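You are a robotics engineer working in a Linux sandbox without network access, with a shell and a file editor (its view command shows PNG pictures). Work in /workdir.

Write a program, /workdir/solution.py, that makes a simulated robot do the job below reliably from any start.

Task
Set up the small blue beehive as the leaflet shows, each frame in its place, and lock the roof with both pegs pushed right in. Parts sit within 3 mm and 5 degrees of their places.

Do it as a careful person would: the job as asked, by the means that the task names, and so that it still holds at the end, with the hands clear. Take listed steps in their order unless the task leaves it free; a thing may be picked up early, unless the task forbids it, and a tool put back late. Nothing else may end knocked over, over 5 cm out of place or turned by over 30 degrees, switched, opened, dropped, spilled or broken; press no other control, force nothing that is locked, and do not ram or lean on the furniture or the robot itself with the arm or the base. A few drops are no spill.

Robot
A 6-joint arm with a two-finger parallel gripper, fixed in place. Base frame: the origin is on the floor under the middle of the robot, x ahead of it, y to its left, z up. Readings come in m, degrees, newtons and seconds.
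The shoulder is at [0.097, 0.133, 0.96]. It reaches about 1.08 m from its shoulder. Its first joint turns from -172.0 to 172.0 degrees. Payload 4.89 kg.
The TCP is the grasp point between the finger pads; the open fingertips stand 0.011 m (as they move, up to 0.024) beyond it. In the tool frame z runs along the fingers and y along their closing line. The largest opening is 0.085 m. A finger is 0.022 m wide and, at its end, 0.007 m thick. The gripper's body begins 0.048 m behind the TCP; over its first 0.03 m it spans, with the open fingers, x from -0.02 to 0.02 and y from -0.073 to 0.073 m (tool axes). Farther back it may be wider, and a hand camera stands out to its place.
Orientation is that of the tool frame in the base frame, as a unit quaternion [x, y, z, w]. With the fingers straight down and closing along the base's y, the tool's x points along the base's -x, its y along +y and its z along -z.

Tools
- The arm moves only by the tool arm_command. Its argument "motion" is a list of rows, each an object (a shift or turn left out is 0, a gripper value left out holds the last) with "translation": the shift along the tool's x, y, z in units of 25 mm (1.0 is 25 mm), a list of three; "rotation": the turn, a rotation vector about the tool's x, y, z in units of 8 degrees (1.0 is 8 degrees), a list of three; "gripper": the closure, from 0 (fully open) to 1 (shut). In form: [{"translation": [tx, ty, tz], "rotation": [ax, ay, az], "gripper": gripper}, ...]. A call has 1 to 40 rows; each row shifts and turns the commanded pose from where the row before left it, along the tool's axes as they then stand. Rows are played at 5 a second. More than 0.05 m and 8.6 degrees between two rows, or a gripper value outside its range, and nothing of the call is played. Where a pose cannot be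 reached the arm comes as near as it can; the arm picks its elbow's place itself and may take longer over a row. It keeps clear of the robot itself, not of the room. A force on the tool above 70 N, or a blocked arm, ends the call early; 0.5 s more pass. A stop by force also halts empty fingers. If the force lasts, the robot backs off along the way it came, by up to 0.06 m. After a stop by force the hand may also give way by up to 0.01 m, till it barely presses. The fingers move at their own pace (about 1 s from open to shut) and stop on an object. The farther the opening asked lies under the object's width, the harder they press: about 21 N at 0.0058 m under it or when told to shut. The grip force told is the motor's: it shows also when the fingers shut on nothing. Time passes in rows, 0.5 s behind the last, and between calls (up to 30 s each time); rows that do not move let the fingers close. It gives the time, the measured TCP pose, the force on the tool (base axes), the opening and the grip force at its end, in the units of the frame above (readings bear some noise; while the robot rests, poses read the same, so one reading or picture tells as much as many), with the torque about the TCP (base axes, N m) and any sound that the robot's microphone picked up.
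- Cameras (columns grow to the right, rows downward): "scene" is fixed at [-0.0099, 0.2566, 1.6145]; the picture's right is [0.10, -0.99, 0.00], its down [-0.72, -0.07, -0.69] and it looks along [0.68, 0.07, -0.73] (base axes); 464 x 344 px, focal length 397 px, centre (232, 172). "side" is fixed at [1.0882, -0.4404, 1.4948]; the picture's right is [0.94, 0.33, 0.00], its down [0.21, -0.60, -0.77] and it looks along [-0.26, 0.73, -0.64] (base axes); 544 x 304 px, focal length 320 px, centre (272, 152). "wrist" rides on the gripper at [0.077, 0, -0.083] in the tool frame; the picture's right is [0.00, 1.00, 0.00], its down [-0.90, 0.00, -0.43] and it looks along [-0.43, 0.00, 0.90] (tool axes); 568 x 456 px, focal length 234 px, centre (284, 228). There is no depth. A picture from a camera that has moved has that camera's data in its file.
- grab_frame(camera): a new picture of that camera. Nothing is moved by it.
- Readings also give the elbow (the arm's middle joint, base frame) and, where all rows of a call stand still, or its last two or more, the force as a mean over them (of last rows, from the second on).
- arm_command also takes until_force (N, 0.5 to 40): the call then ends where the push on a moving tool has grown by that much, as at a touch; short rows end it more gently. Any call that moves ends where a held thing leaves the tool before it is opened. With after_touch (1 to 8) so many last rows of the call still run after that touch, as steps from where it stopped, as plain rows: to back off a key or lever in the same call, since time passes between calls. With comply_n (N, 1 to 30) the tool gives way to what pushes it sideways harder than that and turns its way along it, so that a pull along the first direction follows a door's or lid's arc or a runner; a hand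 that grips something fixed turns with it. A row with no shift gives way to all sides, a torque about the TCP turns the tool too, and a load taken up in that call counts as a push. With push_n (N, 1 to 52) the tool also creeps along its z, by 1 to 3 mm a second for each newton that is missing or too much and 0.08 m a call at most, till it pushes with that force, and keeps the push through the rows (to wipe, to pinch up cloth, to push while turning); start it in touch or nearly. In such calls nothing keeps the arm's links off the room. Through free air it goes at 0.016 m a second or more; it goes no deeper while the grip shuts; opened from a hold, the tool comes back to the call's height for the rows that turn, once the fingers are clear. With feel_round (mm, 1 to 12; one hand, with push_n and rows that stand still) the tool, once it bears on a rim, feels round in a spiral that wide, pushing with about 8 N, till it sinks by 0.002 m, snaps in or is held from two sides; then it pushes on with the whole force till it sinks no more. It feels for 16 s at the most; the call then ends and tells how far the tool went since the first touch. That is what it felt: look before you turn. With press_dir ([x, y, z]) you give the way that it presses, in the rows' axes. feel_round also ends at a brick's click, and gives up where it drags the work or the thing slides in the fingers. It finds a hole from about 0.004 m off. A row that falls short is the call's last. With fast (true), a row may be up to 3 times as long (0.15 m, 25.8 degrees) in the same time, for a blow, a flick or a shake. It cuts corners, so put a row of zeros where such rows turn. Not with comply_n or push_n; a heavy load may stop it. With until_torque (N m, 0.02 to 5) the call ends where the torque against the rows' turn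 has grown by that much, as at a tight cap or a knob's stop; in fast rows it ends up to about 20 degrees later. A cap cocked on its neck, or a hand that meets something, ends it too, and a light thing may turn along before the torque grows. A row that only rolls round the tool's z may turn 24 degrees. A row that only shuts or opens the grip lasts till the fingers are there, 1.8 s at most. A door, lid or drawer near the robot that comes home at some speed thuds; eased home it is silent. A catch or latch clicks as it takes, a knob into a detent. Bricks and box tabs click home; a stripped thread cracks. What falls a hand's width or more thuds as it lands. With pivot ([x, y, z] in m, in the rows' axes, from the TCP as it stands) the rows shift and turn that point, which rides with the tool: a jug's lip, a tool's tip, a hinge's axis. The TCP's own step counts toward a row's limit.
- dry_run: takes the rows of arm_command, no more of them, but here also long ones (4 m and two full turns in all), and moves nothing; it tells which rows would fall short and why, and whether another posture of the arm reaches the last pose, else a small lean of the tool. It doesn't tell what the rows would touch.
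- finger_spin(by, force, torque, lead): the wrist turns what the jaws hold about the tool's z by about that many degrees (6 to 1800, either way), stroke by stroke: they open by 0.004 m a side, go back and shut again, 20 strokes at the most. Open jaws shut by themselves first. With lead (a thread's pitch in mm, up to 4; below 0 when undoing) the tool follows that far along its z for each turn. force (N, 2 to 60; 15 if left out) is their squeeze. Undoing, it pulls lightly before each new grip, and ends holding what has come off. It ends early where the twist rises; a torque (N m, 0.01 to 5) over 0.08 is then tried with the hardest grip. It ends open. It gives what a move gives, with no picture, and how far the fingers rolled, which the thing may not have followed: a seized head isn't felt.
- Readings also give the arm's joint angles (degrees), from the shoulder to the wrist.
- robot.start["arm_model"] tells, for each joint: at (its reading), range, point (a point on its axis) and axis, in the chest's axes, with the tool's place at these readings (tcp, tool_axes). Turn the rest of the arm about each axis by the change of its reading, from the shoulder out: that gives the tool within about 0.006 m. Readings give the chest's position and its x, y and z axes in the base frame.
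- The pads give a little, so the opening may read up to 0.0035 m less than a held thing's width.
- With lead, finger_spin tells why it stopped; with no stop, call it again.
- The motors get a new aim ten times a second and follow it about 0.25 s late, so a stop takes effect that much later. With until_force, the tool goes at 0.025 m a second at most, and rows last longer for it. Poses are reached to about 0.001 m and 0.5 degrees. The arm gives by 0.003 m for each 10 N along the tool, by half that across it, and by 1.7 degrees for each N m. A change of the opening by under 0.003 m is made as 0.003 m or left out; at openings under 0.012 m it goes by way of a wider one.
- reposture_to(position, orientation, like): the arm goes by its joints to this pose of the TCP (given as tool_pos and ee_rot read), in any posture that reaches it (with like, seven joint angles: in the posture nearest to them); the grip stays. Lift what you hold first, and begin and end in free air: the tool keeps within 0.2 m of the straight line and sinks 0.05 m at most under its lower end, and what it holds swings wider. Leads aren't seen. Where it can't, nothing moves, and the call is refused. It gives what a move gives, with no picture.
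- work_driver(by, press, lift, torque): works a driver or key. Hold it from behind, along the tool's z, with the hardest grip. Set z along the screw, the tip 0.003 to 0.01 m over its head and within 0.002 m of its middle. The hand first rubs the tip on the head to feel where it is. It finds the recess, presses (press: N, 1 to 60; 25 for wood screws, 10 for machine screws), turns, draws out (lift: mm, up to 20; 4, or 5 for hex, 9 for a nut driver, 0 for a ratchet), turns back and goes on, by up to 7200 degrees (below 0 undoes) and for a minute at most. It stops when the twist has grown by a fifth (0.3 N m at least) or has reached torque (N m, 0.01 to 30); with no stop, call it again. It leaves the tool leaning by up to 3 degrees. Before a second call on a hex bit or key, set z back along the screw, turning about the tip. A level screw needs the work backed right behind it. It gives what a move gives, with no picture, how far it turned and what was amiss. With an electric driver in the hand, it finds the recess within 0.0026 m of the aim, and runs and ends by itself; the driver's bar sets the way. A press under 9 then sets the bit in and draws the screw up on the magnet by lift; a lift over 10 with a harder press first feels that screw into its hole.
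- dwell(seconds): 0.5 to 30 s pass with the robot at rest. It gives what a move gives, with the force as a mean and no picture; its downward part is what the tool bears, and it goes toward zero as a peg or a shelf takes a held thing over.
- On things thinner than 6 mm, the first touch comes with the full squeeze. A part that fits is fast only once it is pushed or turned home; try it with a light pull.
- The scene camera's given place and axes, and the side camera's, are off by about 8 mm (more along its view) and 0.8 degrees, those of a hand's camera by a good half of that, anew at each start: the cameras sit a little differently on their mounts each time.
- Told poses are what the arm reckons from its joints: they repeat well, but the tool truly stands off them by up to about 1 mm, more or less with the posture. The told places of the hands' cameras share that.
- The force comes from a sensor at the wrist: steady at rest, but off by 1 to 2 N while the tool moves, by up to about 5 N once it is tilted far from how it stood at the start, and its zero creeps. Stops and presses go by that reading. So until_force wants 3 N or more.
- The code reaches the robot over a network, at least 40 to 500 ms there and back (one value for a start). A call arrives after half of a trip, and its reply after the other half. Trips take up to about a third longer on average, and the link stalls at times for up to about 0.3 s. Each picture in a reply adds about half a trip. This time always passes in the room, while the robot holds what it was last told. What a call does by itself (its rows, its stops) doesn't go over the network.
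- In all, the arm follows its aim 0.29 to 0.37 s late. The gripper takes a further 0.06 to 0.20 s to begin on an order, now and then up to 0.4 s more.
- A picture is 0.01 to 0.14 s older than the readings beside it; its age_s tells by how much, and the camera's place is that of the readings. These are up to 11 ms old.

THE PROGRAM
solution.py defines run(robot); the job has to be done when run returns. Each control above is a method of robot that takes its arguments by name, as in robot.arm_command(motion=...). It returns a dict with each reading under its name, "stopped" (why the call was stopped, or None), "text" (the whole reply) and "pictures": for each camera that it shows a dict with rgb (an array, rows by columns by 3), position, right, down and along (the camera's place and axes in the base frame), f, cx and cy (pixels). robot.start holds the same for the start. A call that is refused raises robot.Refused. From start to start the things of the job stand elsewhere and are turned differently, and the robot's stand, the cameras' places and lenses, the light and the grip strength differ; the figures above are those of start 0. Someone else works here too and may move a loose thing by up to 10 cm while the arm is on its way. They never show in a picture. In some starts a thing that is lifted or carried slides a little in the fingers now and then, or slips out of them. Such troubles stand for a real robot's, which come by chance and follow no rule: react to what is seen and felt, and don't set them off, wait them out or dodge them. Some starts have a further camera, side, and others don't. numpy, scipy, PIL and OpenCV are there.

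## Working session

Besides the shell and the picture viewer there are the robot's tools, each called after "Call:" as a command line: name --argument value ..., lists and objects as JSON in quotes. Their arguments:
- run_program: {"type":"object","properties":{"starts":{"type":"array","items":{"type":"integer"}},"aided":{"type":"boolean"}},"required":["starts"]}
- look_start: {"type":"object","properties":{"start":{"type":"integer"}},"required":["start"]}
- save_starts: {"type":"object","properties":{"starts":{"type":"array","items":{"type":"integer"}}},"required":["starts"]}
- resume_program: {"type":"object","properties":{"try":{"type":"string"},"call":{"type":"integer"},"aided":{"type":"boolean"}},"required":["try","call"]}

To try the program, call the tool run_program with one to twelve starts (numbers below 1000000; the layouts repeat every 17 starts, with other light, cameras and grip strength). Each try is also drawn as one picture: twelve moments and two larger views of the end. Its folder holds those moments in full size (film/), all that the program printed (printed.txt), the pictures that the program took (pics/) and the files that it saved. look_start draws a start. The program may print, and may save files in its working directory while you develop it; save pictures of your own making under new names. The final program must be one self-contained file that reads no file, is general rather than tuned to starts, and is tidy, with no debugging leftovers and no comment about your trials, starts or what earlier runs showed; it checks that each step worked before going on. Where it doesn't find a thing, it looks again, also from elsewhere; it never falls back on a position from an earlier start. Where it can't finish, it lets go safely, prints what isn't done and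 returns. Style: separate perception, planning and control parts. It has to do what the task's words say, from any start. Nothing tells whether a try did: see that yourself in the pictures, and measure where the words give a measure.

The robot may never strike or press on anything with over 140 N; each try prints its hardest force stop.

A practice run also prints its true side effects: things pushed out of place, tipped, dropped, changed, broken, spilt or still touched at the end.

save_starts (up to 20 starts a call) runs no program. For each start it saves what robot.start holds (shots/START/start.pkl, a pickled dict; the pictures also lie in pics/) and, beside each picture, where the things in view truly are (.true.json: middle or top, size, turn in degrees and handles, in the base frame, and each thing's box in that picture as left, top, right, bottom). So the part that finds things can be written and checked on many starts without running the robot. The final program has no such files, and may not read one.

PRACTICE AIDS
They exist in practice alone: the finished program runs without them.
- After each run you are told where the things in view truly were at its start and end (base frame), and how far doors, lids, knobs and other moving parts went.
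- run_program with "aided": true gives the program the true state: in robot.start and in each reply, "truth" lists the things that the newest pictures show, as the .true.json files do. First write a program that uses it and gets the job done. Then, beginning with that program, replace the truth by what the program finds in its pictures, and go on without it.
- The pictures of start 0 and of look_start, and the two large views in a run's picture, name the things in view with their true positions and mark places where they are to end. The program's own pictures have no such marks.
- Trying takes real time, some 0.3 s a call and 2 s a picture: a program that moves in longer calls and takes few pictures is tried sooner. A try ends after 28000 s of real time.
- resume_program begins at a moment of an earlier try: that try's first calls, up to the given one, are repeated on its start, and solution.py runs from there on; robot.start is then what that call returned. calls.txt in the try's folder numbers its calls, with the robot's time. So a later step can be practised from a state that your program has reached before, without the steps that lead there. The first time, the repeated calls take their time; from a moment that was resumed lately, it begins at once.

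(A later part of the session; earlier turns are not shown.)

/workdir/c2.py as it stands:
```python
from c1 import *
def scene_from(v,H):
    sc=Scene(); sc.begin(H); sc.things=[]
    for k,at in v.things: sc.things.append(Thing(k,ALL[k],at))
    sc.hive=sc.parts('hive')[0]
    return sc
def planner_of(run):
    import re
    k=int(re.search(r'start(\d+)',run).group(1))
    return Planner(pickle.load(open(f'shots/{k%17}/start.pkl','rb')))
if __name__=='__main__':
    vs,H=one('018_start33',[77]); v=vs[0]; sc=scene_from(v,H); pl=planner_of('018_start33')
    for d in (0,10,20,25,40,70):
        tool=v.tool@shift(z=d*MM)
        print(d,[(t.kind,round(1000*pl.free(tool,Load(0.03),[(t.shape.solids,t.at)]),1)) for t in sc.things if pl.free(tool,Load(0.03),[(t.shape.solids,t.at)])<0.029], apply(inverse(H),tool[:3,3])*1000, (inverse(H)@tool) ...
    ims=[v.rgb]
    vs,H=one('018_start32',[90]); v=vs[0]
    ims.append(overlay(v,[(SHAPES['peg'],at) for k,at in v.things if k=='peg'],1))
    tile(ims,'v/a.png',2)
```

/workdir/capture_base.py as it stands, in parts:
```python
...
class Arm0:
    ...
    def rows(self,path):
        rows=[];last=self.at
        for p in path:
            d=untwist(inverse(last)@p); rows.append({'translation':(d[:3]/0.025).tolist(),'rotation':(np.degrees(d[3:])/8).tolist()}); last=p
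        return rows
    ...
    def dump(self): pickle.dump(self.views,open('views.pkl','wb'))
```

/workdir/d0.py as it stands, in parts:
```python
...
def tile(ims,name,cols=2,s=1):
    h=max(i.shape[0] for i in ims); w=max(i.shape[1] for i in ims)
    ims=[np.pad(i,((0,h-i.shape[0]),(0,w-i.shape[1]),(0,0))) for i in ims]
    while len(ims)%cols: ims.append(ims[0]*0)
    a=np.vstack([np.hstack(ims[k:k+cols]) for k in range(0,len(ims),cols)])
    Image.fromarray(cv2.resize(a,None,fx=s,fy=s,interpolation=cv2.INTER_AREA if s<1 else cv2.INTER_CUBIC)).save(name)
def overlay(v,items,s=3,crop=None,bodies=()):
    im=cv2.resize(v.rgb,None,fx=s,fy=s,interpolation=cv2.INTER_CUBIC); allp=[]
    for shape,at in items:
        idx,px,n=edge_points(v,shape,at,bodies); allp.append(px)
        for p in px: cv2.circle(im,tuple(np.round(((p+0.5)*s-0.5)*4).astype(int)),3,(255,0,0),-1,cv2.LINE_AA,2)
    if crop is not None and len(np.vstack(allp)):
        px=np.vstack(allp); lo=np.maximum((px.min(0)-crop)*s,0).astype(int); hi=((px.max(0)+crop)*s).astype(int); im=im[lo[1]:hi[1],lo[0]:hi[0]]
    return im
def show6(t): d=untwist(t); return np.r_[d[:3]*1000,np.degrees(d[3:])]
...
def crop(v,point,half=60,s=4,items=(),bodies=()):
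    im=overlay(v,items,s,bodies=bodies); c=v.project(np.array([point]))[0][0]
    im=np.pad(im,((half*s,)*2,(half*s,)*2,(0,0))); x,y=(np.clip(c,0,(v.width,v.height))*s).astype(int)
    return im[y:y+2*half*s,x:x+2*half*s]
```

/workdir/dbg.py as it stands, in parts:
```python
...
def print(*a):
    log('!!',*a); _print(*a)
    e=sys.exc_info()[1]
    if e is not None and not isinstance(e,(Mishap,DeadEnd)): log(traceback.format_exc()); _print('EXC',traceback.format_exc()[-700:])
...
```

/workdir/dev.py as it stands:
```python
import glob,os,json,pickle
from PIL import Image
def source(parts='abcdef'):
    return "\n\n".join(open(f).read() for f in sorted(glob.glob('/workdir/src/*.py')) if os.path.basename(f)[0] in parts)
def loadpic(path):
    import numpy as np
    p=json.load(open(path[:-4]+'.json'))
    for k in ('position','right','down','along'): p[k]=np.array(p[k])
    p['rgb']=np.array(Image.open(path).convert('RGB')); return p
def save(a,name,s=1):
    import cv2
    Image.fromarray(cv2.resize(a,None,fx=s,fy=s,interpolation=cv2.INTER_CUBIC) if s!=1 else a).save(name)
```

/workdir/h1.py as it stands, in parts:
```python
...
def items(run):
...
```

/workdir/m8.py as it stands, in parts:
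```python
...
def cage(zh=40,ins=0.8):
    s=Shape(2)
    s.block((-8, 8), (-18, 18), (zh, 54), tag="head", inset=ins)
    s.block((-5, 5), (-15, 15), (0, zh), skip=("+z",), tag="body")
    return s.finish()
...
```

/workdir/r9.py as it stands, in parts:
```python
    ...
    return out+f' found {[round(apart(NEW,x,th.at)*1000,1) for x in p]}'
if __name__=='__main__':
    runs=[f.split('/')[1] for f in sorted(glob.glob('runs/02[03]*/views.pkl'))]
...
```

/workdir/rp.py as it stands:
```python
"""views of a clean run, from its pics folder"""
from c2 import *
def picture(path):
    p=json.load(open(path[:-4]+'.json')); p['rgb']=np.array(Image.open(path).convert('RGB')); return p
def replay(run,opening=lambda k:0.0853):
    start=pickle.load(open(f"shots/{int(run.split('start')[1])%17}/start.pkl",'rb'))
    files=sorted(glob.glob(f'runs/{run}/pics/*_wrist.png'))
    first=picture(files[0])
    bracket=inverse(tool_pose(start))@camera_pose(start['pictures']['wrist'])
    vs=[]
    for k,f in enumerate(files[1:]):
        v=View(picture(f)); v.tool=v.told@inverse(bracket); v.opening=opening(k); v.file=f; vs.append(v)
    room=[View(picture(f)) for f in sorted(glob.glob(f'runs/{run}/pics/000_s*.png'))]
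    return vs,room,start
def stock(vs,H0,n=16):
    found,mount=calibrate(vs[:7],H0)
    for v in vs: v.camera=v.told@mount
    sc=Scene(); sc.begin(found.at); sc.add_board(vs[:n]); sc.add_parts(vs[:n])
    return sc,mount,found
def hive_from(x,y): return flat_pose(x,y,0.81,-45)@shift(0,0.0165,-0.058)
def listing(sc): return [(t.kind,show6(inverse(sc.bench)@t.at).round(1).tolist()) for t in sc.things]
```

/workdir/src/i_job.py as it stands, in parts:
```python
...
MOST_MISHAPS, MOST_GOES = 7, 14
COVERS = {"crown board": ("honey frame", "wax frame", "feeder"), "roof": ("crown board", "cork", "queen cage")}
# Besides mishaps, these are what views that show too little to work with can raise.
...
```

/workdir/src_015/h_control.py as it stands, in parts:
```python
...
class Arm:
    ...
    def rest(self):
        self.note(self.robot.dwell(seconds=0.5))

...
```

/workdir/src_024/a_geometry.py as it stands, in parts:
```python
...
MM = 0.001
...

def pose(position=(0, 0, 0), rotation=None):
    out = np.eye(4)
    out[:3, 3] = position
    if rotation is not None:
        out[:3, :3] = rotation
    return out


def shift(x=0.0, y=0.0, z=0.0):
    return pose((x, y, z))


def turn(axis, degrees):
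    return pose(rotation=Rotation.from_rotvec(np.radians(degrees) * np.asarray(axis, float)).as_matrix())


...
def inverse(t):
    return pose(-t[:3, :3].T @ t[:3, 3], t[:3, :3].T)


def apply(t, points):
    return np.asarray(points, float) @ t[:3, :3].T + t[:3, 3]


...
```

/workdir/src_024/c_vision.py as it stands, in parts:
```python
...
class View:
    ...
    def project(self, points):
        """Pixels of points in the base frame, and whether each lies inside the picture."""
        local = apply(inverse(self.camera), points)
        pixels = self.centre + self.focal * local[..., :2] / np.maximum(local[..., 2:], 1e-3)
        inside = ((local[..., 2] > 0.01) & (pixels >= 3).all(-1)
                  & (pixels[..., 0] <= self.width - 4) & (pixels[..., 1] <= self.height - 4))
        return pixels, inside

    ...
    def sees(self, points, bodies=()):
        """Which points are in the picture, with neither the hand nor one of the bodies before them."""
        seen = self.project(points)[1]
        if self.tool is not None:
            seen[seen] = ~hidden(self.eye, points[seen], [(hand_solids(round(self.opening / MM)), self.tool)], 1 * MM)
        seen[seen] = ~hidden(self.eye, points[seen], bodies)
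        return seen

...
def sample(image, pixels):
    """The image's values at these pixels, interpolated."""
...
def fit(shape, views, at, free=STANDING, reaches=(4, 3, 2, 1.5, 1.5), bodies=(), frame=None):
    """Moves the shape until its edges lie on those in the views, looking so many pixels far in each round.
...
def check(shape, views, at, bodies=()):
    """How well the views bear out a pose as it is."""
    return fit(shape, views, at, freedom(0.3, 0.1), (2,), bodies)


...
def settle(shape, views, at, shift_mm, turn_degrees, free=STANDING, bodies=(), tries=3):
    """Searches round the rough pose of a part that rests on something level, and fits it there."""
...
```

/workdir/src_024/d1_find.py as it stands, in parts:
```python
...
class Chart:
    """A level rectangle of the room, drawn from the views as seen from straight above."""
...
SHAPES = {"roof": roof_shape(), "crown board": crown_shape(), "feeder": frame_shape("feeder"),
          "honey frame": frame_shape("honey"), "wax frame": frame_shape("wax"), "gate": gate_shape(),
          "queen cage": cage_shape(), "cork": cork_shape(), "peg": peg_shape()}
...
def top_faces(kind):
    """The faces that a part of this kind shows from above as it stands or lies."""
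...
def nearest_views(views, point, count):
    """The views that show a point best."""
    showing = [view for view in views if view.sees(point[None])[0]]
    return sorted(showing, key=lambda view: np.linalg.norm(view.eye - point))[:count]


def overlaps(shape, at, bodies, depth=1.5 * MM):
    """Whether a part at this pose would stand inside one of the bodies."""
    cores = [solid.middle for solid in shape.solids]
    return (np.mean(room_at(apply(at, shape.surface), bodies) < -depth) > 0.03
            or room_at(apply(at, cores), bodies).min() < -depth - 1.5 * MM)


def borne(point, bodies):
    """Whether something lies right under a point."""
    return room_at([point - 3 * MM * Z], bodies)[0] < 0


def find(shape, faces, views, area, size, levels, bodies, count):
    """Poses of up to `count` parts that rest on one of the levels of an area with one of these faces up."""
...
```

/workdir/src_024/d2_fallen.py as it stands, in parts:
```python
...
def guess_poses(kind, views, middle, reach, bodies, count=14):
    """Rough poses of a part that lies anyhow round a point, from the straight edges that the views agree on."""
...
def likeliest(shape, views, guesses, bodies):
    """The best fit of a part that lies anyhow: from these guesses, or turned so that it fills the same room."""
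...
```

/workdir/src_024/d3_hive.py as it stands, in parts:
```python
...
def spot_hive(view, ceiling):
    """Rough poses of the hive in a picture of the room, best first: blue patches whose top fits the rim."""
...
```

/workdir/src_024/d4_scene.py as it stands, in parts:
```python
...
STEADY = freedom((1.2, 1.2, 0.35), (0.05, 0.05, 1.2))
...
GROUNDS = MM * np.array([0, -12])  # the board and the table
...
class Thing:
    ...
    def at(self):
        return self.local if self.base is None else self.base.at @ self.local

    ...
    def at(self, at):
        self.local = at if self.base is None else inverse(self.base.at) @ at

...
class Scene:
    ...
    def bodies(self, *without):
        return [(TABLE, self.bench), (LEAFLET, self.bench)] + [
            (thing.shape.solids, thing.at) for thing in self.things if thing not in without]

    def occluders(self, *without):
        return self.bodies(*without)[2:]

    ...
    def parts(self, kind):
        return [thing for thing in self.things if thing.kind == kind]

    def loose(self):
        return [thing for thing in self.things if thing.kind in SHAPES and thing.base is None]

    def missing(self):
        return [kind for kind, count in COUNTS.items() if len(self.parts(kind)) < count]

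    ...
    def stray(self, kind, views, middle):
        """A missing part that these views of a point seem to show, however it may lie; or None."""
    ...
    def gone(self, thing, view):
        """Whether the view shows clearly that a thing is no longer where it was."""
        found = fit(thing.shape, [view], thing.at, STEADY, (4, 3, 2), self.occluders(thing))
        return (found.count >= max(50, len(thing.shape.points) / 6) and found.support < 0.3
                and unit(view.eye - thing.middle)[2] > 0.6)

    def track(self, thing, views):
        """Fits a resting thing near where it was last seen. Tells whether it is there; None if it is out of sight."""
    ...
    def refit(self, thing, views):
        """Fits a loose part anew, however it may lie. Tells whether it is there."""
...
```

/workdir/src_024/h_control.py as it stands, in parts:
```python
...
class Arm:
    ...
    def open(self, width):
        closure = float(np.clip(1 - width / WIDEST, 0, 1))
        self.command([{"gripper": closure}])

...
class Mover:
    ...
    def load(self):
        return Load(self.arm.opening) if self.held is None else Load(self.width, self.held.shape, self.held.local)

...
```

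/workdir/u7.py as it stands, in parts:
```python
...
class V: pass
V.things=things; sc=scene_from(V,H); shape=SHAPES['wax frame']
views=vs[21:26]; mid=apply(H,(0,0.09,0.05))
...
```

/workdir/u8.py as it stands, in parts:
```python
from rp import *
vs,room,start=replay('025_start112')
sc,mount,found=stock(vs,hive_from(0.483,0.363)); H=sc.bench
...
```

```bash
cd /workdir && cat > u9.py <<'E'
from rp import *
vs,room,start=replay('025_start112',lambda k:0.026 if k>53 else 0.0853)
H,mount,things=pickle.load(open('u8.pkl','rb'))
for v in vs: v.camera=v.told@mount
class V: pass
def at_x(t): return apply(inverse(H),t[1][:3,3])[0]*1000
V.things=[t for t in things if 'frame' not in t[0] and t[0]!='gate']+[('honey frame',H@shift(-0.072,0,0.11)),('honey frame',H@shift(0.036,0,0.11)),('wax frame',H@shift(-0.036,0,0.11)),('gate',H@shift(0,-0.072,0.012))]
sc=scene_from(V,H); shape=SHAPES['wax frame']; p=np.array([0.344,0.562,0.85])
if __name__=='__main__':
    views=vs[54:59]; mid=apply(H,(-0.157,0.058,0.05))
    level=sc.find('wax frame',top_faces('wax frame'),views,mid,(0.44,0.44),GROUNDS); print('level',[show6(inverse(H)@a) for a in level])
    g=guess_poses('wax frame',views,mid,0.25,sc.bodies()); b=likeliest(shape,views,level+g,sc.occluders()); print(b.support,b.count,apply(inverse(H)@b.at,shape.middle),(inverse(H)@b.at)[:3,:3])
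    t=sc.stray('wax frame',views,mid); print(t)
    sc.things.append(t)
    vv=vs[54:62]; bodies=sc.occluders(t)
    f=fit(shape,vv,t.at,STEADY,bodies=bodies); print(f.support,f.count); f=likeliest(shape,vv,[t.at],bodies); print(f.support,f.count,[(round(x.support,2),x.count) for x in (check(shape,[v],f.at,bodies) for v in vv)])
    tile([crop(v,p,75,3,[(shape,f.at)],bodies) for v in (vs[54],vs[55],vs[57],vs[59],vs[60],vs[61])],'v/a.png',3)
E
python u9.py
```

```text
level []
0.7978339350180506 831 [-0.24  0.03  0.1 ] [[-0.41  0.58 -0.71]
 [-0.01 -0.78 -0.63]
 [-0.91 -0.25  0.32]]
<d0.Thing object at 0x7f1566199fd0>
0.7475016655562958 1501
0.7944369063772049 1474 [(0.86, 168), (0.75, 205), (0.81, 140), (0.83, 187), (0.71, 119), (0.85, 247), (0.78, 168), (0.77, 244)]
```

View /workdir/v/a.png

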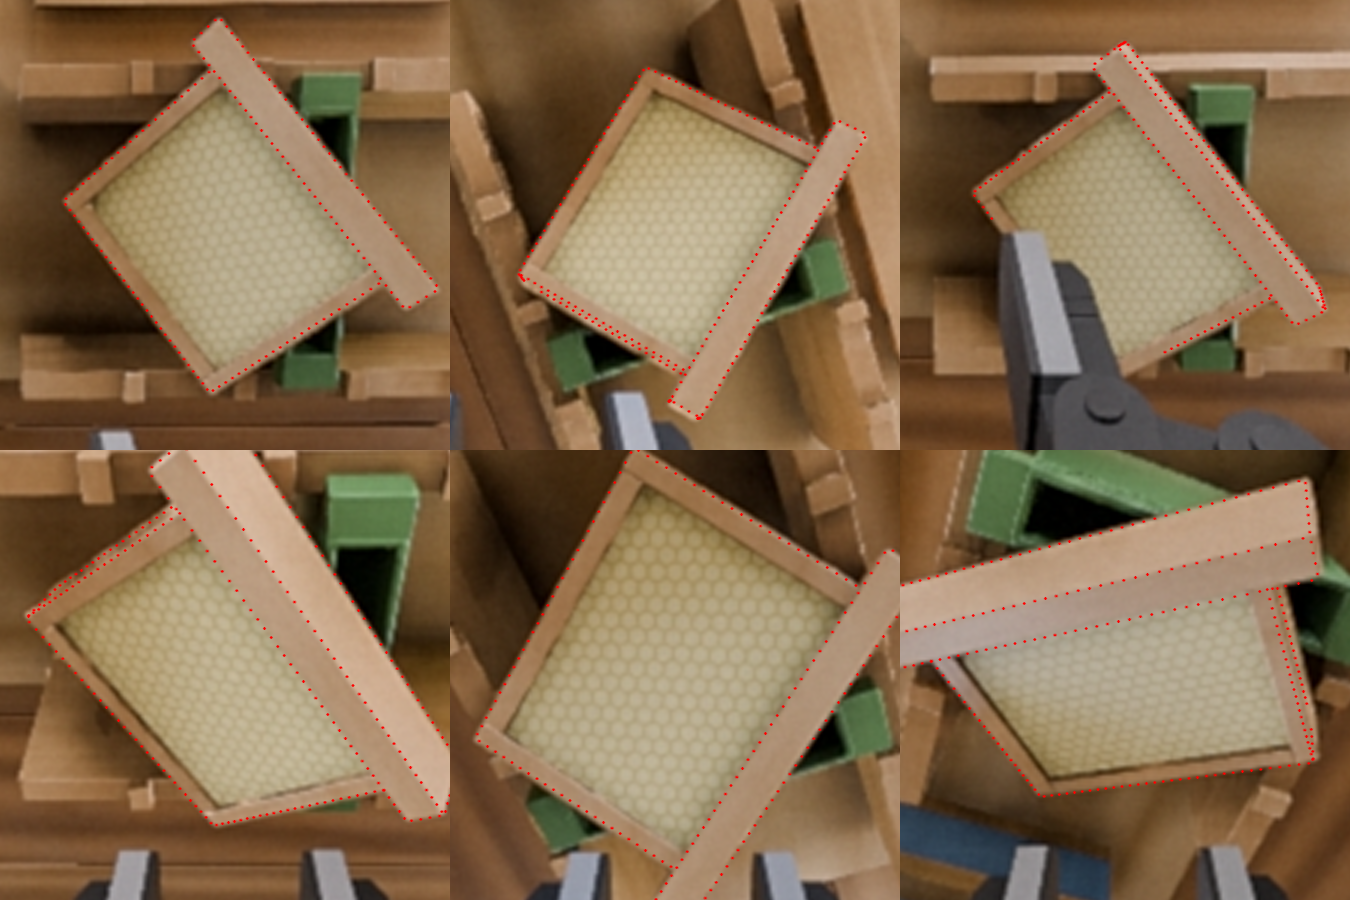

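```bash
cd /workdir && cat > u10.py <<'E'
from u9 import *
def desc(t): return t and (t.kind,(apply(inverse(H),t.middle)*1000).round().tolist(),round(float(np.degrees(np.arccos(min(1,t.at[2,2]))))))
k=54
for rnd in range(4):
    views=vs[k:k+5]; k+=5; point=apply(H,(*apply(inverse(H),views[0].eye)[:2]+(0,0.045),0.05))
    for part in sc.loose():
        if sc.gone(part,views[0]):
            r=sc.track(part,views); print('gone',desc(part),r)
            if r is False: sc.things.remove(part)
    for kind in sc.missing():
        part=sc.stray(kind,views,point); print(k,'stray',kind,desc(part))
        if part is not None:
            sc.things.append(part); r=sc.refit(part,views+vs[k:k+3]); k+=3; print(' refit',r,desc(part))
            if not r: sc.things.remove(part)
    if 'wax frame' not in sc.missing(): break
E
python u10.py
```

```text
gone ('feeder', [-275.0, 30.0, 54.0], 0) False
59 stray feeder ('feeder', [-239.0, 26.0, 98.0], 71)
 refit True ('feeder', [-239.0, 25.0, 97.0], 71)
62 stray wax frame None
67 stray wax frame ('wax frame', [-282.0, 30.0, 53.0], 9)
 refit True ('wax frame', [-278.0, 30.0, 54.0], 5)
```

```bash
cd /workdir && cat > u11.py <<'E'
from rp import *
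import d0,re,sys
REC=[]
def find(shape, faces, views, area, size, levels, bodies, count):
    matches = []
    for face, level in itertools.product(faces, levels):
        chart = Chart(views, area @ shift(z=level + face.height), size, 1.5 * MM)
        for score, at in chart.matches(face, count + 8):
            top = at @ inverse(face.to_part)
            if score > 0.15 and borne(top[:3, 3] - face.height * Z, bodies) and not overlaps(shape, at, bodies):
                matches.append((score, top, face))
    fits = []; rows=[]
    for rank,(score, top, face) in enumerate(sorted(matches, key=lambda match: -match[0])[:count + 8]):
        near = nearest_views(views, top[:3, 3], 4)
        if not near: continue
        for angle in (0, 180) if face.period == 180 else (0,):
            found = settle(shape, near, top @ turn(Z, angle) @ face.to_part, 3, 6, bodies=bodies, tries=1)
            if found.count>=50: fits.append((score + found.support * found.count / (found.count + 30), found.at,rank,score,found.support))
    poses = []; rest=[]
    for m, at,*r in sorted(fits, key=lambda pair: -pair[0]):
        if not overlaps(shape, at, bodies + [(shape.solids, other) for other in poses]):
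            if len(poses) < count: poses.append(at); rows.append(r)
            else: rest.append(r)
    REC.append(([k for k,s in SHAPES.items() if s is shape][0],rows,rest[:1]))
    return poses
d0.find=find
runs=sorted(os.path.basename(p) for p in glob.glob('runs/02[345]_start*'))
out={}
for run in runs[int(sys.argv[1])::2]:
    REC.clear()
    vs,room,start=replay(run); vs=vs[:16]
    tr=[o for f in glob.glob(f"shots/{int(run.split('start')[1])%17}/pics/*.true.json") for o in (lambda j:j if isinstance(j,list) else j.get('things',[]))(json.load(open(f)))]
    old=[p for p in glob.glob('runs/0*/views.pkl') if int(p.split('start')[1].split('/')[0])%17==int(run.split('start')[1])%17 and p[5:8]>='014']
    H0=pickle.load(open(old[0],'rb'))['hive']
    sc,mount,found=stock(vs,H0)
    out[run]=list(REC)
pickle.dump(out,open(f'u11_{sys.argv[1]}.pkl','wb'))
E
sed -i 's/^import d0,re,sys/import d0,re,sys,os/' u11.py; (OMP_NUM_THREADS=1 timeout 560 python u11.py 0 & OMP_NUM_THREADS=1 timeout 560 python u11.py 1; wait) 2>&1 | tail -5; ls u11_*
```

```text
u11_0.pkl
u11_1.pkl
```

```bash
cd /workdir && python - <<'E'
import pickle,collections,numpy as np
out={**pickle.load(open('u11_0.pkl','rb')),**pickle.load(open('u11_1.pkl','rb'))}
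D=collections.defaultdict(list); R=collections.defaultdict(list)
for run,rec in out.items():
    for kind,rows,rest in rec:
        for r in rows: D[kind].append((*r,run))
        for r in rest: R[kind].append((*r,run))
for k,l in D.items():
    print(k,len(l),'maxrank',sorted(x[0] for x in l)[-3:],'lowest scores',[(round(x[1],2),round(x[2],2),x[3][4:]) for x in sorted(l,key=lambda x:x[1])[:3]],'lowest sup',[(round(x[1],2),round(x[2],2)) for x in sorted(l,key=lambda x:x[2])[:2]])
    print('     best false',[(round(x[1],2),round(x[2],2)) for x in sorted(R[k],key=lambda x:-x[1]-x[2])[:4]])
E
```

```text
roof 36 maxrank [0, 0, 0] lowest scores [(0.49, 0.88, 'start107'), (0.53, 0.85, 'start94'), (0.53, 0.9, 'start111')] lowest sup [(0.59, 0.78), (0.62, 0.83)]
     best false [(0.18, 0.24), (0.17, 0.24), (0.16, 0.23), (0.16, 0.23)]
crown board 36 maxrank [0, 0, 0] lowest scores [(0.63, 0.87, 'start63'), (0.64, 0.87, 'start80'), (0.66, 0.82, 'start110')] lowest sup [(0.71, 0.61), (0.7, 0.71)]
     best false [(0.41, 0.5), (0.36, 0.53), (0.4, 0.45), (0.3, 0.54)]
feeder 36 maxrank [0, 0, 0] lowest scores [(0.71, 0.53, 'start86'), (0.73, 0.61, 'start69'), (0.74, 0.59, 'start71')] lowest sup [(0.71, 0.53), (0.76, 0.58)]
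     best false [(0.29, 0.55), (0.29, 0.51), (0.3, 0.49), (0.37, 0.41)]
honey frame 72 maxrank [1, 1, 1] lowest scores [(0.64, 0.75, 'start112'), (0.67, 0.85, 'start102'), (0.71, 0.63, 'start86')] lowest sup [(0.71, 0.63), (0.75, 0.68)]
     best false []
wax frame 72 maxrank [1, 1, 5] lowest scores [(0.35, 0.78, 'start102'), (0.37, 0.87, 'start102'), (0.52, 0.77, 'start63')] lowest sup [(0.7, 0.61), (0.61, 0.62)]
     best false [(0.46, 0.42), (0.46, 0.39), (0.44, 0.37), (0.52, 0.29)]
gate 36 maxrank [0, 0, 0] lowest scores [(0.29, 0.71, 'start85'), (0.3, 0.62, 'start77'), (0.3, 0.62, 'start106')] lowest sup [(0.38, 0.54), (0.32, 0.55)]
     best false [(0.24, 0.67), (0.18, 0.56), (0.16, 0.57), (0.16, 0.56)]
queen cage 36 maxrank [0, 0, 2] lowest scores [(0.2, 0.89, 'start112'), (0.48, 0.82, 'start90'), (0.52, 0.82, 'start107')] lowest sup [(0.59, 0.61), (0.67, 0.63)]
     best false [(0.56, 0.52), (0.54, 0.48), (0.5, 0.45), (0.34, 0.56)]
cork 36 maxrank [0, 0, 0] lowest scores [(0.47, 0.6, 'start86'), (0.48, 0.74, 'start94'), (0.49, 0.66, 'start69')] lowest sup [(0.47, 0.6), (0.54, 0.61)]
     best false [(0.24, 0.68), (0.28, 0.63), (0.26, 0.62), (0.26, 0.61)]
peg 72 maxrank [1, 1, 3] lowest scores [(0.44, 0.76, 'start112'), (0.49, 0.55, 'start86'), (0.51, 0.61, 'start69')] lowest sup [(0.49, 0.55), (0.57, 0.57)]
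     best false [(0.54, 0.64), (0.44, 0.6), (0.46, 0.44), (0.34, 0.54)]
```

```bash
cd /workdir && cat > u12.py <<'E'
from rp import *
import os
runs=sorted(os.path.basename(p) for p in glob.glob('runs/02[345]_start*'))
cache={}
for run in runs:
    vs,room,start=replay(run); vs=vs[:16]
    old=[p for p in glob.glob('runs/0*/views.pkl') if int(p.split('start')[1].split('/')[0])%17==int(run.split('start')[1])%17 and p[5:8]>='014']
    H0=pickle.load(open(old[0],'rb'))['hive']
    sc,mount,found=stock(vs,H0)
    cache[run]=(sc.bench,mount,[(t.kind,t.at) for t in sc.things])
pickle.dump(cache,open('stock.pkl','wb'))
E
timeout 570 python u12.py; cat > u13.py <<'E'
from rp import *
cache=pickle.load(open('stock.pkl','rb'))
def ry(c): t=c.sum()+30; return f'{100*(c[0]-c[1])/t:5.1f} {100*(c[1]-c[2])/t:5.1f} {t:4.0f}'
print('run   board | rim | roof | wax top | gate top | cage top | peg top')
for run,(H,mount,things) in cache.items():
    vs,room,start=replay(run); vs=vs[:16]
    for v in vs: v.camera=v.told@mount
    class V: pass
    V.things=things; sc=scene_from(V,H)
    def col(pts,views=vs):
        c=[sample(v.rgb.astype(np.float32),v.project(pts[v.sees(pts,sc.occluders())])[0]) for v in views if v.sees(pts,sc.occluders()).any()]
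        return np.median(np.vstack(c),0) if c else np.zeros(3)
    P=lambda kind,pts: apply(sc.parts(kind)[0].at,MM*np.array(pts,float))
    row=[col(P('board',[(x,y,1) for x in range(-400,400,20) for y in range(-150,100,20)]),vs[7:]),col(P('hive',[(s*96,y,117) for s in(-1,1) for y in range(-50,50,10)])),
         col(P('roof',[(x,s*40,91) for s in(-1,1) for x in range(-90,90,20)])),col(P('wax frame',[(0,y,1) for y in range(-50,50,10)])),col(P('gate',[(x,0,53) for x in range(-18,19,6)])),col(P('queen cage',[(0,y,55) for y in range(-12,13,6)])),col(P('peg',[(0,-12,9)]))]
    print(run[9:].ljust(3),' | '.join(ry(c) for c in row))
E
python u13.py
```

```text
Traceback (most recent call last):
  File "/workdir/u13.py", line 2, in <module>
    cache=pickle.load(open('stock.pkl','rb'))
                      ~~~~^^^^^^^^^^^^^^^^^^
FileNotFoundError: [Errno 2] No such file or directory: 'stock.pkl'
```

```bash
cd /workdir && sed -i 's/^for run in runs:/import sys\nfor run in runs[int(sys.argv[1])::2]:/; s/open(.stock.pkl.,.wb.)/open(f"stock{sys.argv[1]}.pkl","wb")/' u12.py && (OMP_NUM_THREADS=1 python u12.py 0 & OMP_NUM_THREADS=1 python u12.py 1; wait) && python -c "
import pickle
d={**pickle.load(open('stock0.pkl','rb')),**pickle.load(open('stock1.pkl','rb'))}; pickle.dump(dict(sorted(d.items())),open('stock.pkl','wb'))" && python u13.py
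```

```text
run   board | rim | roof | wax top | gate top | cage top | peg top
63    5.0   4.4  502 |  -6.1  -7.4  482 |  -0.1  -1.5  528 |   9.0   7.2  450 |   5.7  11.8  534 |   8.5  -2.5  608 |  10.0   3.1  304
64    9.4   9.7  336 |  -6.7  -6.2  329 |   1.7   1.1  327 |  11.4  10.9  336 |  11.0  24.9  338 |  13.0  -0.7  416 |  13.7   6.8  178
65   10.4   9.9  383 |  -5.9  -5.7  394 |   2.5   1.6  366 |  11.6  10.8  407 |  10.9  18.8  419 |  12.3  -0.5  493 |  16.6   7.5  214
66    6.5   7.5  655 |  -6.9  -7.1  613 |   0.5  -0.0  563 |   8.7   8.9  627 |   3.3  21.7  618 |   7.3  -1.8  703 |  13.6   6.4  337
67    9.0   9.1  376 |  -6.7  -7.2  372 |   1.5  -0.3  399 |  11.4   9.9  361 |   9.3  18.2  409 |  13.0  -1.8  506 |  12.2   5.3  226
68    6.2   5.7  502 |  -4.6  -5.2  495 |   0.9  -0.1  482 |   8.5   6.9  498 |   8.1  13.2  510 |   0.0   0.0   30 |  13.5   6.6  291
69    9.5   8.1  403 |  -7.1  -7.5  380 |   1.6  -0.3  396 |  11.6   9.1  398 |  10.9  20.5  402 |   0.0   0.0   30 |  12.9   4.4  220
70    5.1   5.0  490 |  -8.1  -9.7  473 |  -1.5  -3.1  445 |   7.6   6.1  464 |   7.7  17.8  462 |  11.7  -4.2  541 |   9.6   2.8  257
71    9.7   8.8  421 |  -4.7  -5.9  411 |   3.2   1.5  421 |  13.2  11.3  412 |   9.9  14.7  477 |  12.5  -0.7  534 |  15.1   6.7  253
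72    7.3   6.9  413 |  -6.0  -6.7  402 |   1.3  -0.6  374 |   9.6   8.5  398 |   8.9  15.6  442 |  12.0  -1.8  486 |  10.6   4.0  254
73    6.4   6.8  515 |  -5.8  -5.4  481 |   1.1   0.5  503 |   8.5   7.8  494 |   7.4  15.6  516 |   9.4  -0.8  596 |  13.6   7.7  277
74    5.9   7.9  405 |  -8.4  -8.0  398 |  -1.0  -1.1  398 |   8.0   8.7  403 |   6.7  19.9  432 |  12.9  -2.7  487 |   7.3   3.6  266
101   5.5   6.2  425 |  -7.3  -7.2  417 |  -0.5  -1.5  411 |   7.5   7.2  416 |   7.2  16.6  421 |   9.9  -2.4  495 |   9.2   4.2  238
77    7.4   7.8  353 |  -7.6  -8.2  334 |   0.4  -0.9  302 |   9.8   9.2  344 |   8.7  26.2  342 |   9.9  -2.1  442 |  13.0   7.6  170
78    5.0   5.9  504 |  -5.8  -5.5  493 |  -0.0  -0.2  500 |   7.6   7.9  468 |   5.8  11.8  538 |   8.9  -1.3  563 |   9.5   5.3  338
80    4.2   5.3  486 |  -6.8  -6.7  467 |  -1.0  -0.9  498 |   7.6   8.0  444 |   5.4  12.7  487 |   8.5  -2.1  555 |   8.8   4.7  281
81    8.2   8.9  386 |  -7.3  -7.5  370 |   1.0  -0.2  362 |  10.9  10.1  364 |  10.2  22.0  402 |  11.1  -1.6  505 |  12.5   6.4  211
82    6.9   6.1  388 |  -7.9  -9.3  400 |  -0.8  -2.9  383 |   9.7   7.8  393 |   8.8  17.0  430 |  11.3  -3.3  503 |  10.9   3.1  210
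83    6.4   7.2  404 |  -6.5  -5.9  376 |   1.0   0.7  349 |   9.0   8.9  390 |   7.6  18.7  405 |  10.9  -1.0  446 |  13.5   7.3  212
84    5.6   5.3  398 |  -6.2  -7.5  401 |  -0.1  -1.8  402 |   7.5   5.9  407 |   6.5  12.7  423 |  11.1  -2.9  449 |  10.5   3.8  225
85    8.8   8.0  413 |  -6.0  -6.5  402 |   2.5   0.4  361 |  11.3   9.1  426 |  11.1  20.8  419 |   0.0   0.0   30 |  15.1   6.9  223
86    5.4   5.8  469 |  -6.2  -6.4  466 |  -0.4  -0.7  470 |   7.1   6.5  471 |   7.2  16.2  476 |   0.0   0.0   30 |  10.4   5.0  254
90    7.6   7.0  428 |  -5.0  -5.1  426 |   1.6   0.1  446 |   9.6   8.7  436 |   8.9  16.4  434 |   9.9  -0.8  505 |  12.5   5.9  246
94    7.0   8.2  485 |  -5.1  -3.6  477 |   1.2   1.7  458 |   8.5   9.2  481 |   8.9  18.2  467 |  10.6   0.0  550 |  13.7   8.9  266
102   2.5   3.9  438 |  -8.1  -9.1  454 |  -2.8  -3.3  432 |   4.6   4.4  451 |   4.5  13.9  443 |   0.0   0.0   30 |   6.4   0.9  278
103   9.3   9.6  376 |  -5.6  -4.8  366 |   2.7   1.8  379 |  11.3  10.6  368 |  11.0  22.4  377 |   0.0   0.0   30 |  14.7   7.8  208
104   9.5   9.0  396 |  -7.0  -7.3  367 |   2.5   0.8  326 |  12.1  10.3  381 |  12.0  25.1  389 |  17.5  -1.8  441 |  12.0   5.2  246
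105   8.9   9.2  405 |  -5.7  -5.9  381 |   2.5   1.6  377 |  10.8  10.0  394 |  11.2  21.9  398 |  12.3  -0.9  503 |  14.0   7.5  226
106   4.0   6.5  451 |  -7.5  -6.2  448 |  -1.0  -0.4  411 |   6.1   8.0  449 |   4.1  14.2  479 |   8.8  -1.7  501 |  10.0   6.7  273
107   7.0   8.3  552 |  -5.9  -4.6  521 |   0.7   1.7  559 |   8.8   9.6  522 |   7.1  16.6  562 |   8.2   0.2  655 |  14.9   9.5  284
108   5.6   5.7  508 |  -5.9  -6.6  486 |  -0.3  -1.4  495 |   7.9   7.2  482 |   6.6  13.0  517 |  10.2  -2.2  574 |  11.0   4.4  308
109   6.8   7.0  554 |  -4.4  -4.1  566 |   1.3   1.4  579 |   8.8   8.7  554 |   8.0  12.8  545 |   9.3  -0.6  622 |  11.4   6.4  375
110   8.4   7.6  453 |  -4.5  -5.2  473 |   1.7   0.3  475 |  10.2   8.9  452 |   8.4  13.3  514 |  12.8  -1.1  541 |  11.5   5.6  303
111   8.2   8.7  372 |  -6.8  -7.5  357 |   0.8  -0.2  353 |  11.4  11.1  348 |   9.3  17.7  398 |  11.2  -1.7  481 |  12.8   6.3  205
112   5.7   5.3  485 |  -5.4  -6.0  477 |   0.2  -0.4  487 |   8.1   7.7  441 |   4.4   8.8  539 |  21.6  -0.2  345 |  10.2   4.3  306
113   5.3   6.2  481 |  -6.3  -6.1  463 |  -0.5   0.3  492 |   7.3   8.4  462 |   7.3  14.4  487 |   8.1  -0.7  569 |  12.0   7.9  249
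```

```bash
cd /workdir && cat > u14.py <<'E'
from rp import *
cache=pickle.load(open('stock.pkl','rb'))
run='025_start112'; H,mount,things=cache[run]
vs,room,start=replay(run); vs=vs[:16]
for v in vs: v.camera=v.told@mount
for k,at in things:
    if k in('queen cage','peg','gate'): print(k,at[:3,3],show6(inverse(H)@at))
p=np.array([0.719,0.015,0.806]); cage=[at for k,at in things if k=='queen cage'][0]
ims=[vs[12].rgb[:360],vs[13].rgb[:360],nearest_views(vs,cage[:3,3],1)[0].rgb[:360]]
v=nearest_views(vs,cage[:3,3],1)[0]; ims[2]=overlay(v,[(SHAPES['queen cage'],cage)],1)[:360]
tile(ims,'v/a.png',3,0.8)
E
python u14.py; grep -h -m1 found runs/026_start112/log.txt | tr ')' '\n' | grep -E "cage|missing"
```

```text
gate [0.61 0.07 0.75] [ 298.31 -140.28    0.3     0.01    0.     -0.8 ]
queen cage [0.7  0.04 0.75] [378.02 -92.68  -0.01   0.     0.    77.18]
peg [0.46 0.2  0.76] [ 100.   -149.26    7.92    0.02   -0.    -90.77]
peg [0.55 0.19 0.76] [ 173.3   -94.49    7.86    0.01    0.01 -168.99]
, ('queen cage', '[412.9 -97.1 -0.3 -0.0 -0.0 93.7]'
] missing []
```

View /workdir/v/a.png

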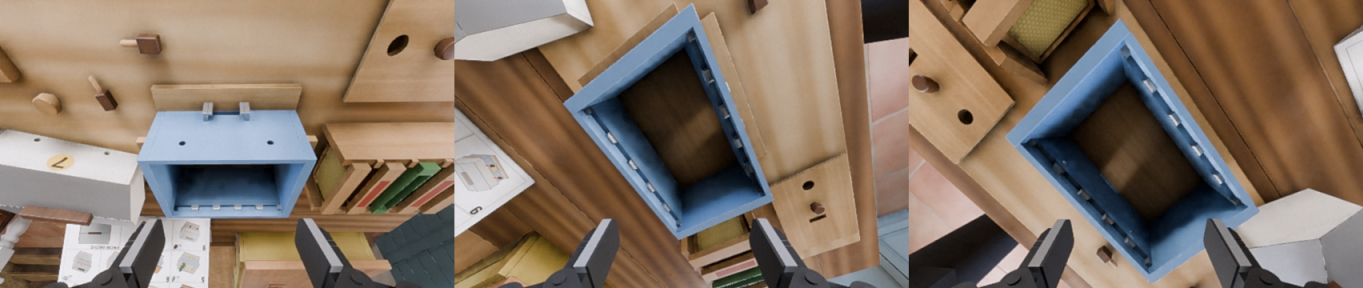

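```bash
cd /workdir && sed -n '1,/^def calibrate/p' src/d3_hive.py; cat > u15.py <<'E'
from rp import *
cache=pickle.load(open('stock.pkl','rb'))
for run,(H,mount,things) in cache.items():
    files=sorted(glob.glob(f'runs/{run}/pics/*_wrist.png'))[1:30]
    eyes=np.array([apply(inverse(H),json.load(open(f[:-4]+'.json'))['position'])*1000 for f in files])
    first=[k for k,e in enumerate(eyes) if e[0]<-290][0]
    if first!=7:
        print(run,first,eyes[:first+1].round().astype(int).tolist())
        vs,room,start=replay(run)
        for r in room: print([show6(inverse(H)@a).round() for a in spot_hive(r,start['tool_pos'][2])])
E
python u15.py; grep -c . runs/026_start112/log.txt; grep -m2 -n "==" runs/026_start112/log.txt runs/026_start102/log.txt
```

```text
# ======================================================================================
# Perception: the hive, and the hand camera's true place
# ======================================================================================

HIVE_BOX, HIVE_FRONT = HIVE.only("rim", "inside", "corner"), HIVE.only("guide", "hole")
RIM = Face(HIVE, np.eye(4), (0, 0, 116), 180, ["rim", "inside"],
           blue=lattice((-96, 96), (-50, 0, 50)) + lattice((-60, 0, 60), (-64, 64)))
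LEVEL = freedom(30, (0.02, 0.02, 10))
MOUNT_FREEDOM = freedom(5, 0.6)
POSTURE_FREEDOM = freedom(0.3, 0.04)


def spot_hive(view, ceiling):
    """Rough poses of the hive in a picture of the room, best first: blue patches whose top fits the rim."""
    mask = (view.colours.like("blue") > 0.8).astype(np.uint8)
    mask = cv2.morphologyEx(mask, cv2.MORPH_CLOSE, np.ones((5, 5), np.uint8))
    _, _, stats, middles = cv2.connectedComponentsWithStats(mask)
    areas = stats[:, cv2.CC_STAT_AREA]
    found = []
    for patch in 1 + np.argsort(-areas[1:])[:6]:
        matches = []
        for height in np.arange(ceiling - 0.4, ceiling, 0.025):
            point = view.on_level(middles[patch], height)
            size = np.sqrt(areas[patch]) * np.linalg.norm(point - view.eye) / view.focal
            if 0.08 < size < 0.3 and np.hypot(*point[:2]) < 1.15:
                matches += Chart([view], pose(point), (0.42, 0.42), 3 * MM).matches(RIM, 1)
        found += sorted(matches, key=lambda match: -match[0])[:1]
    return [at for score, at in sorted(found, key=lambda match: -match[0]) if score > 0.27]


def sight_hive(view, rough):
    """The pose of the hive's box from one view from above, turned as the rough pose is."""
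    matches = []
    for rise in span(0.09, 0.01):
        matches += Chart([view], rough @ shift(z=RIM.height + rise), (0.44, 0.38), 2 * MM).matches(RIM, 1)
    fits = [fit(HIVE_BOX, [view], at @ turn(Z, 0 if at[:3, 0] @ rough[:3, 0] > 0 else 180), LEVEL, (6, 5, 4, 3, 2, 1.5))
            for _, at in sorted(matches, key=lambda match: -match[0])[:3]]
    return max(fits, key=lambda found: found.support)


def face_entrance(views, at):
    """The hive's pose or its half turn, whichever has the entrance where the views show it."""
    return max((at, at @ turn(Z, 180)), key=lambda turned: check(HIVE_FRONT, views, turned).evidence)


def fit_with_mount(shape, views, at, mount, reaches):
    """Fits a level shape together with the mount, which corrects the hand camera's told place in all the views.

    Each view may also be a little off by itself, with the arm's posture. Gives the fit and the mount.
    """
    frame = pose(apply(at, shape.middle))
    in_frame, moved, result = inverse(frame) @ at, np.eye(4), Fit(at)
    postures = np.zeros((len(views), 6))
    spreads = np.concatenate([LEVEL, MOUNT_FREEDOM] + [POSTURE_FREEDOM] * len(views))
    for reach in reaches:
        rows, figures = [], []
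        for k, view in enumerate(views):
            view.camera = view.told @ mount @ twist(postures[k])
            if measured := measure_edges(view, shape, result.at, (), reach):
                points, terms, own_figures = measured
                row = np.zeros((len(points), len(spreads)))
                row[:, :6] = twist_terms(frame @ moved, points, terms)
                row[:, 6:12] = row[:, 12 + 6 * k:18 + 6 * k] = -twist_terms(view.camera, points, terms)
                rows.append(row)
                figures.append(own_figures)
        if not rows:
            break
        misses, clear, share = np.vstack(figures).T
        state = np.concatenate([untwist(moved), untwist(mount), postures.ravel()])
        step, left = robust_step(np.vstack(rows), misses, clear * share, state, spreads, reach)
        moved, mount = moved @ twist(step[:6]), mount @ twist(step[6:12])
        postures += step[12:].reshape(-1, 6)
        result = Fit(frame @ moved @ in_frame, support_of(clear, left), len(left))
    for view in views:
        view.camera = view.told @ mount
    return result, mount


def calibrate(views, at):
025_start112 15 [[-43, -32, 418], [-7, -7, 282], [-77, -35, 265], [-30, 24, 280], [-7, -207, 237], [62, -36, 265], [17, 23, 280], [103, 135, 318], [-27, -41, 443], [-3, -11, 313], [-71, -39, 297], [-26, 20, 311], [-3, -211, 269], [66, -38, 297], [20, 21, 311], [-350, 53, 349]]
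[array([-24.,  15., -37.,  -0.,  -0., 179.])]
[array([-34.,  18., -37.,  -0.,  -0., 179.]), array([-207., -624.,  163.,   -0.,   -0.,  161.])]
321
runs/026_start112/log.txt:2:== gate in its guides #32 t=70
runs/026_start112/log.txt:19:== honey frame in slot 1 #49 t=128
runs/026_start102/log.txt:7:== gate in its guides #80 t=252
runs/026_start102/log.txt:26:== honey frame in slot 1 #103 t=301
```

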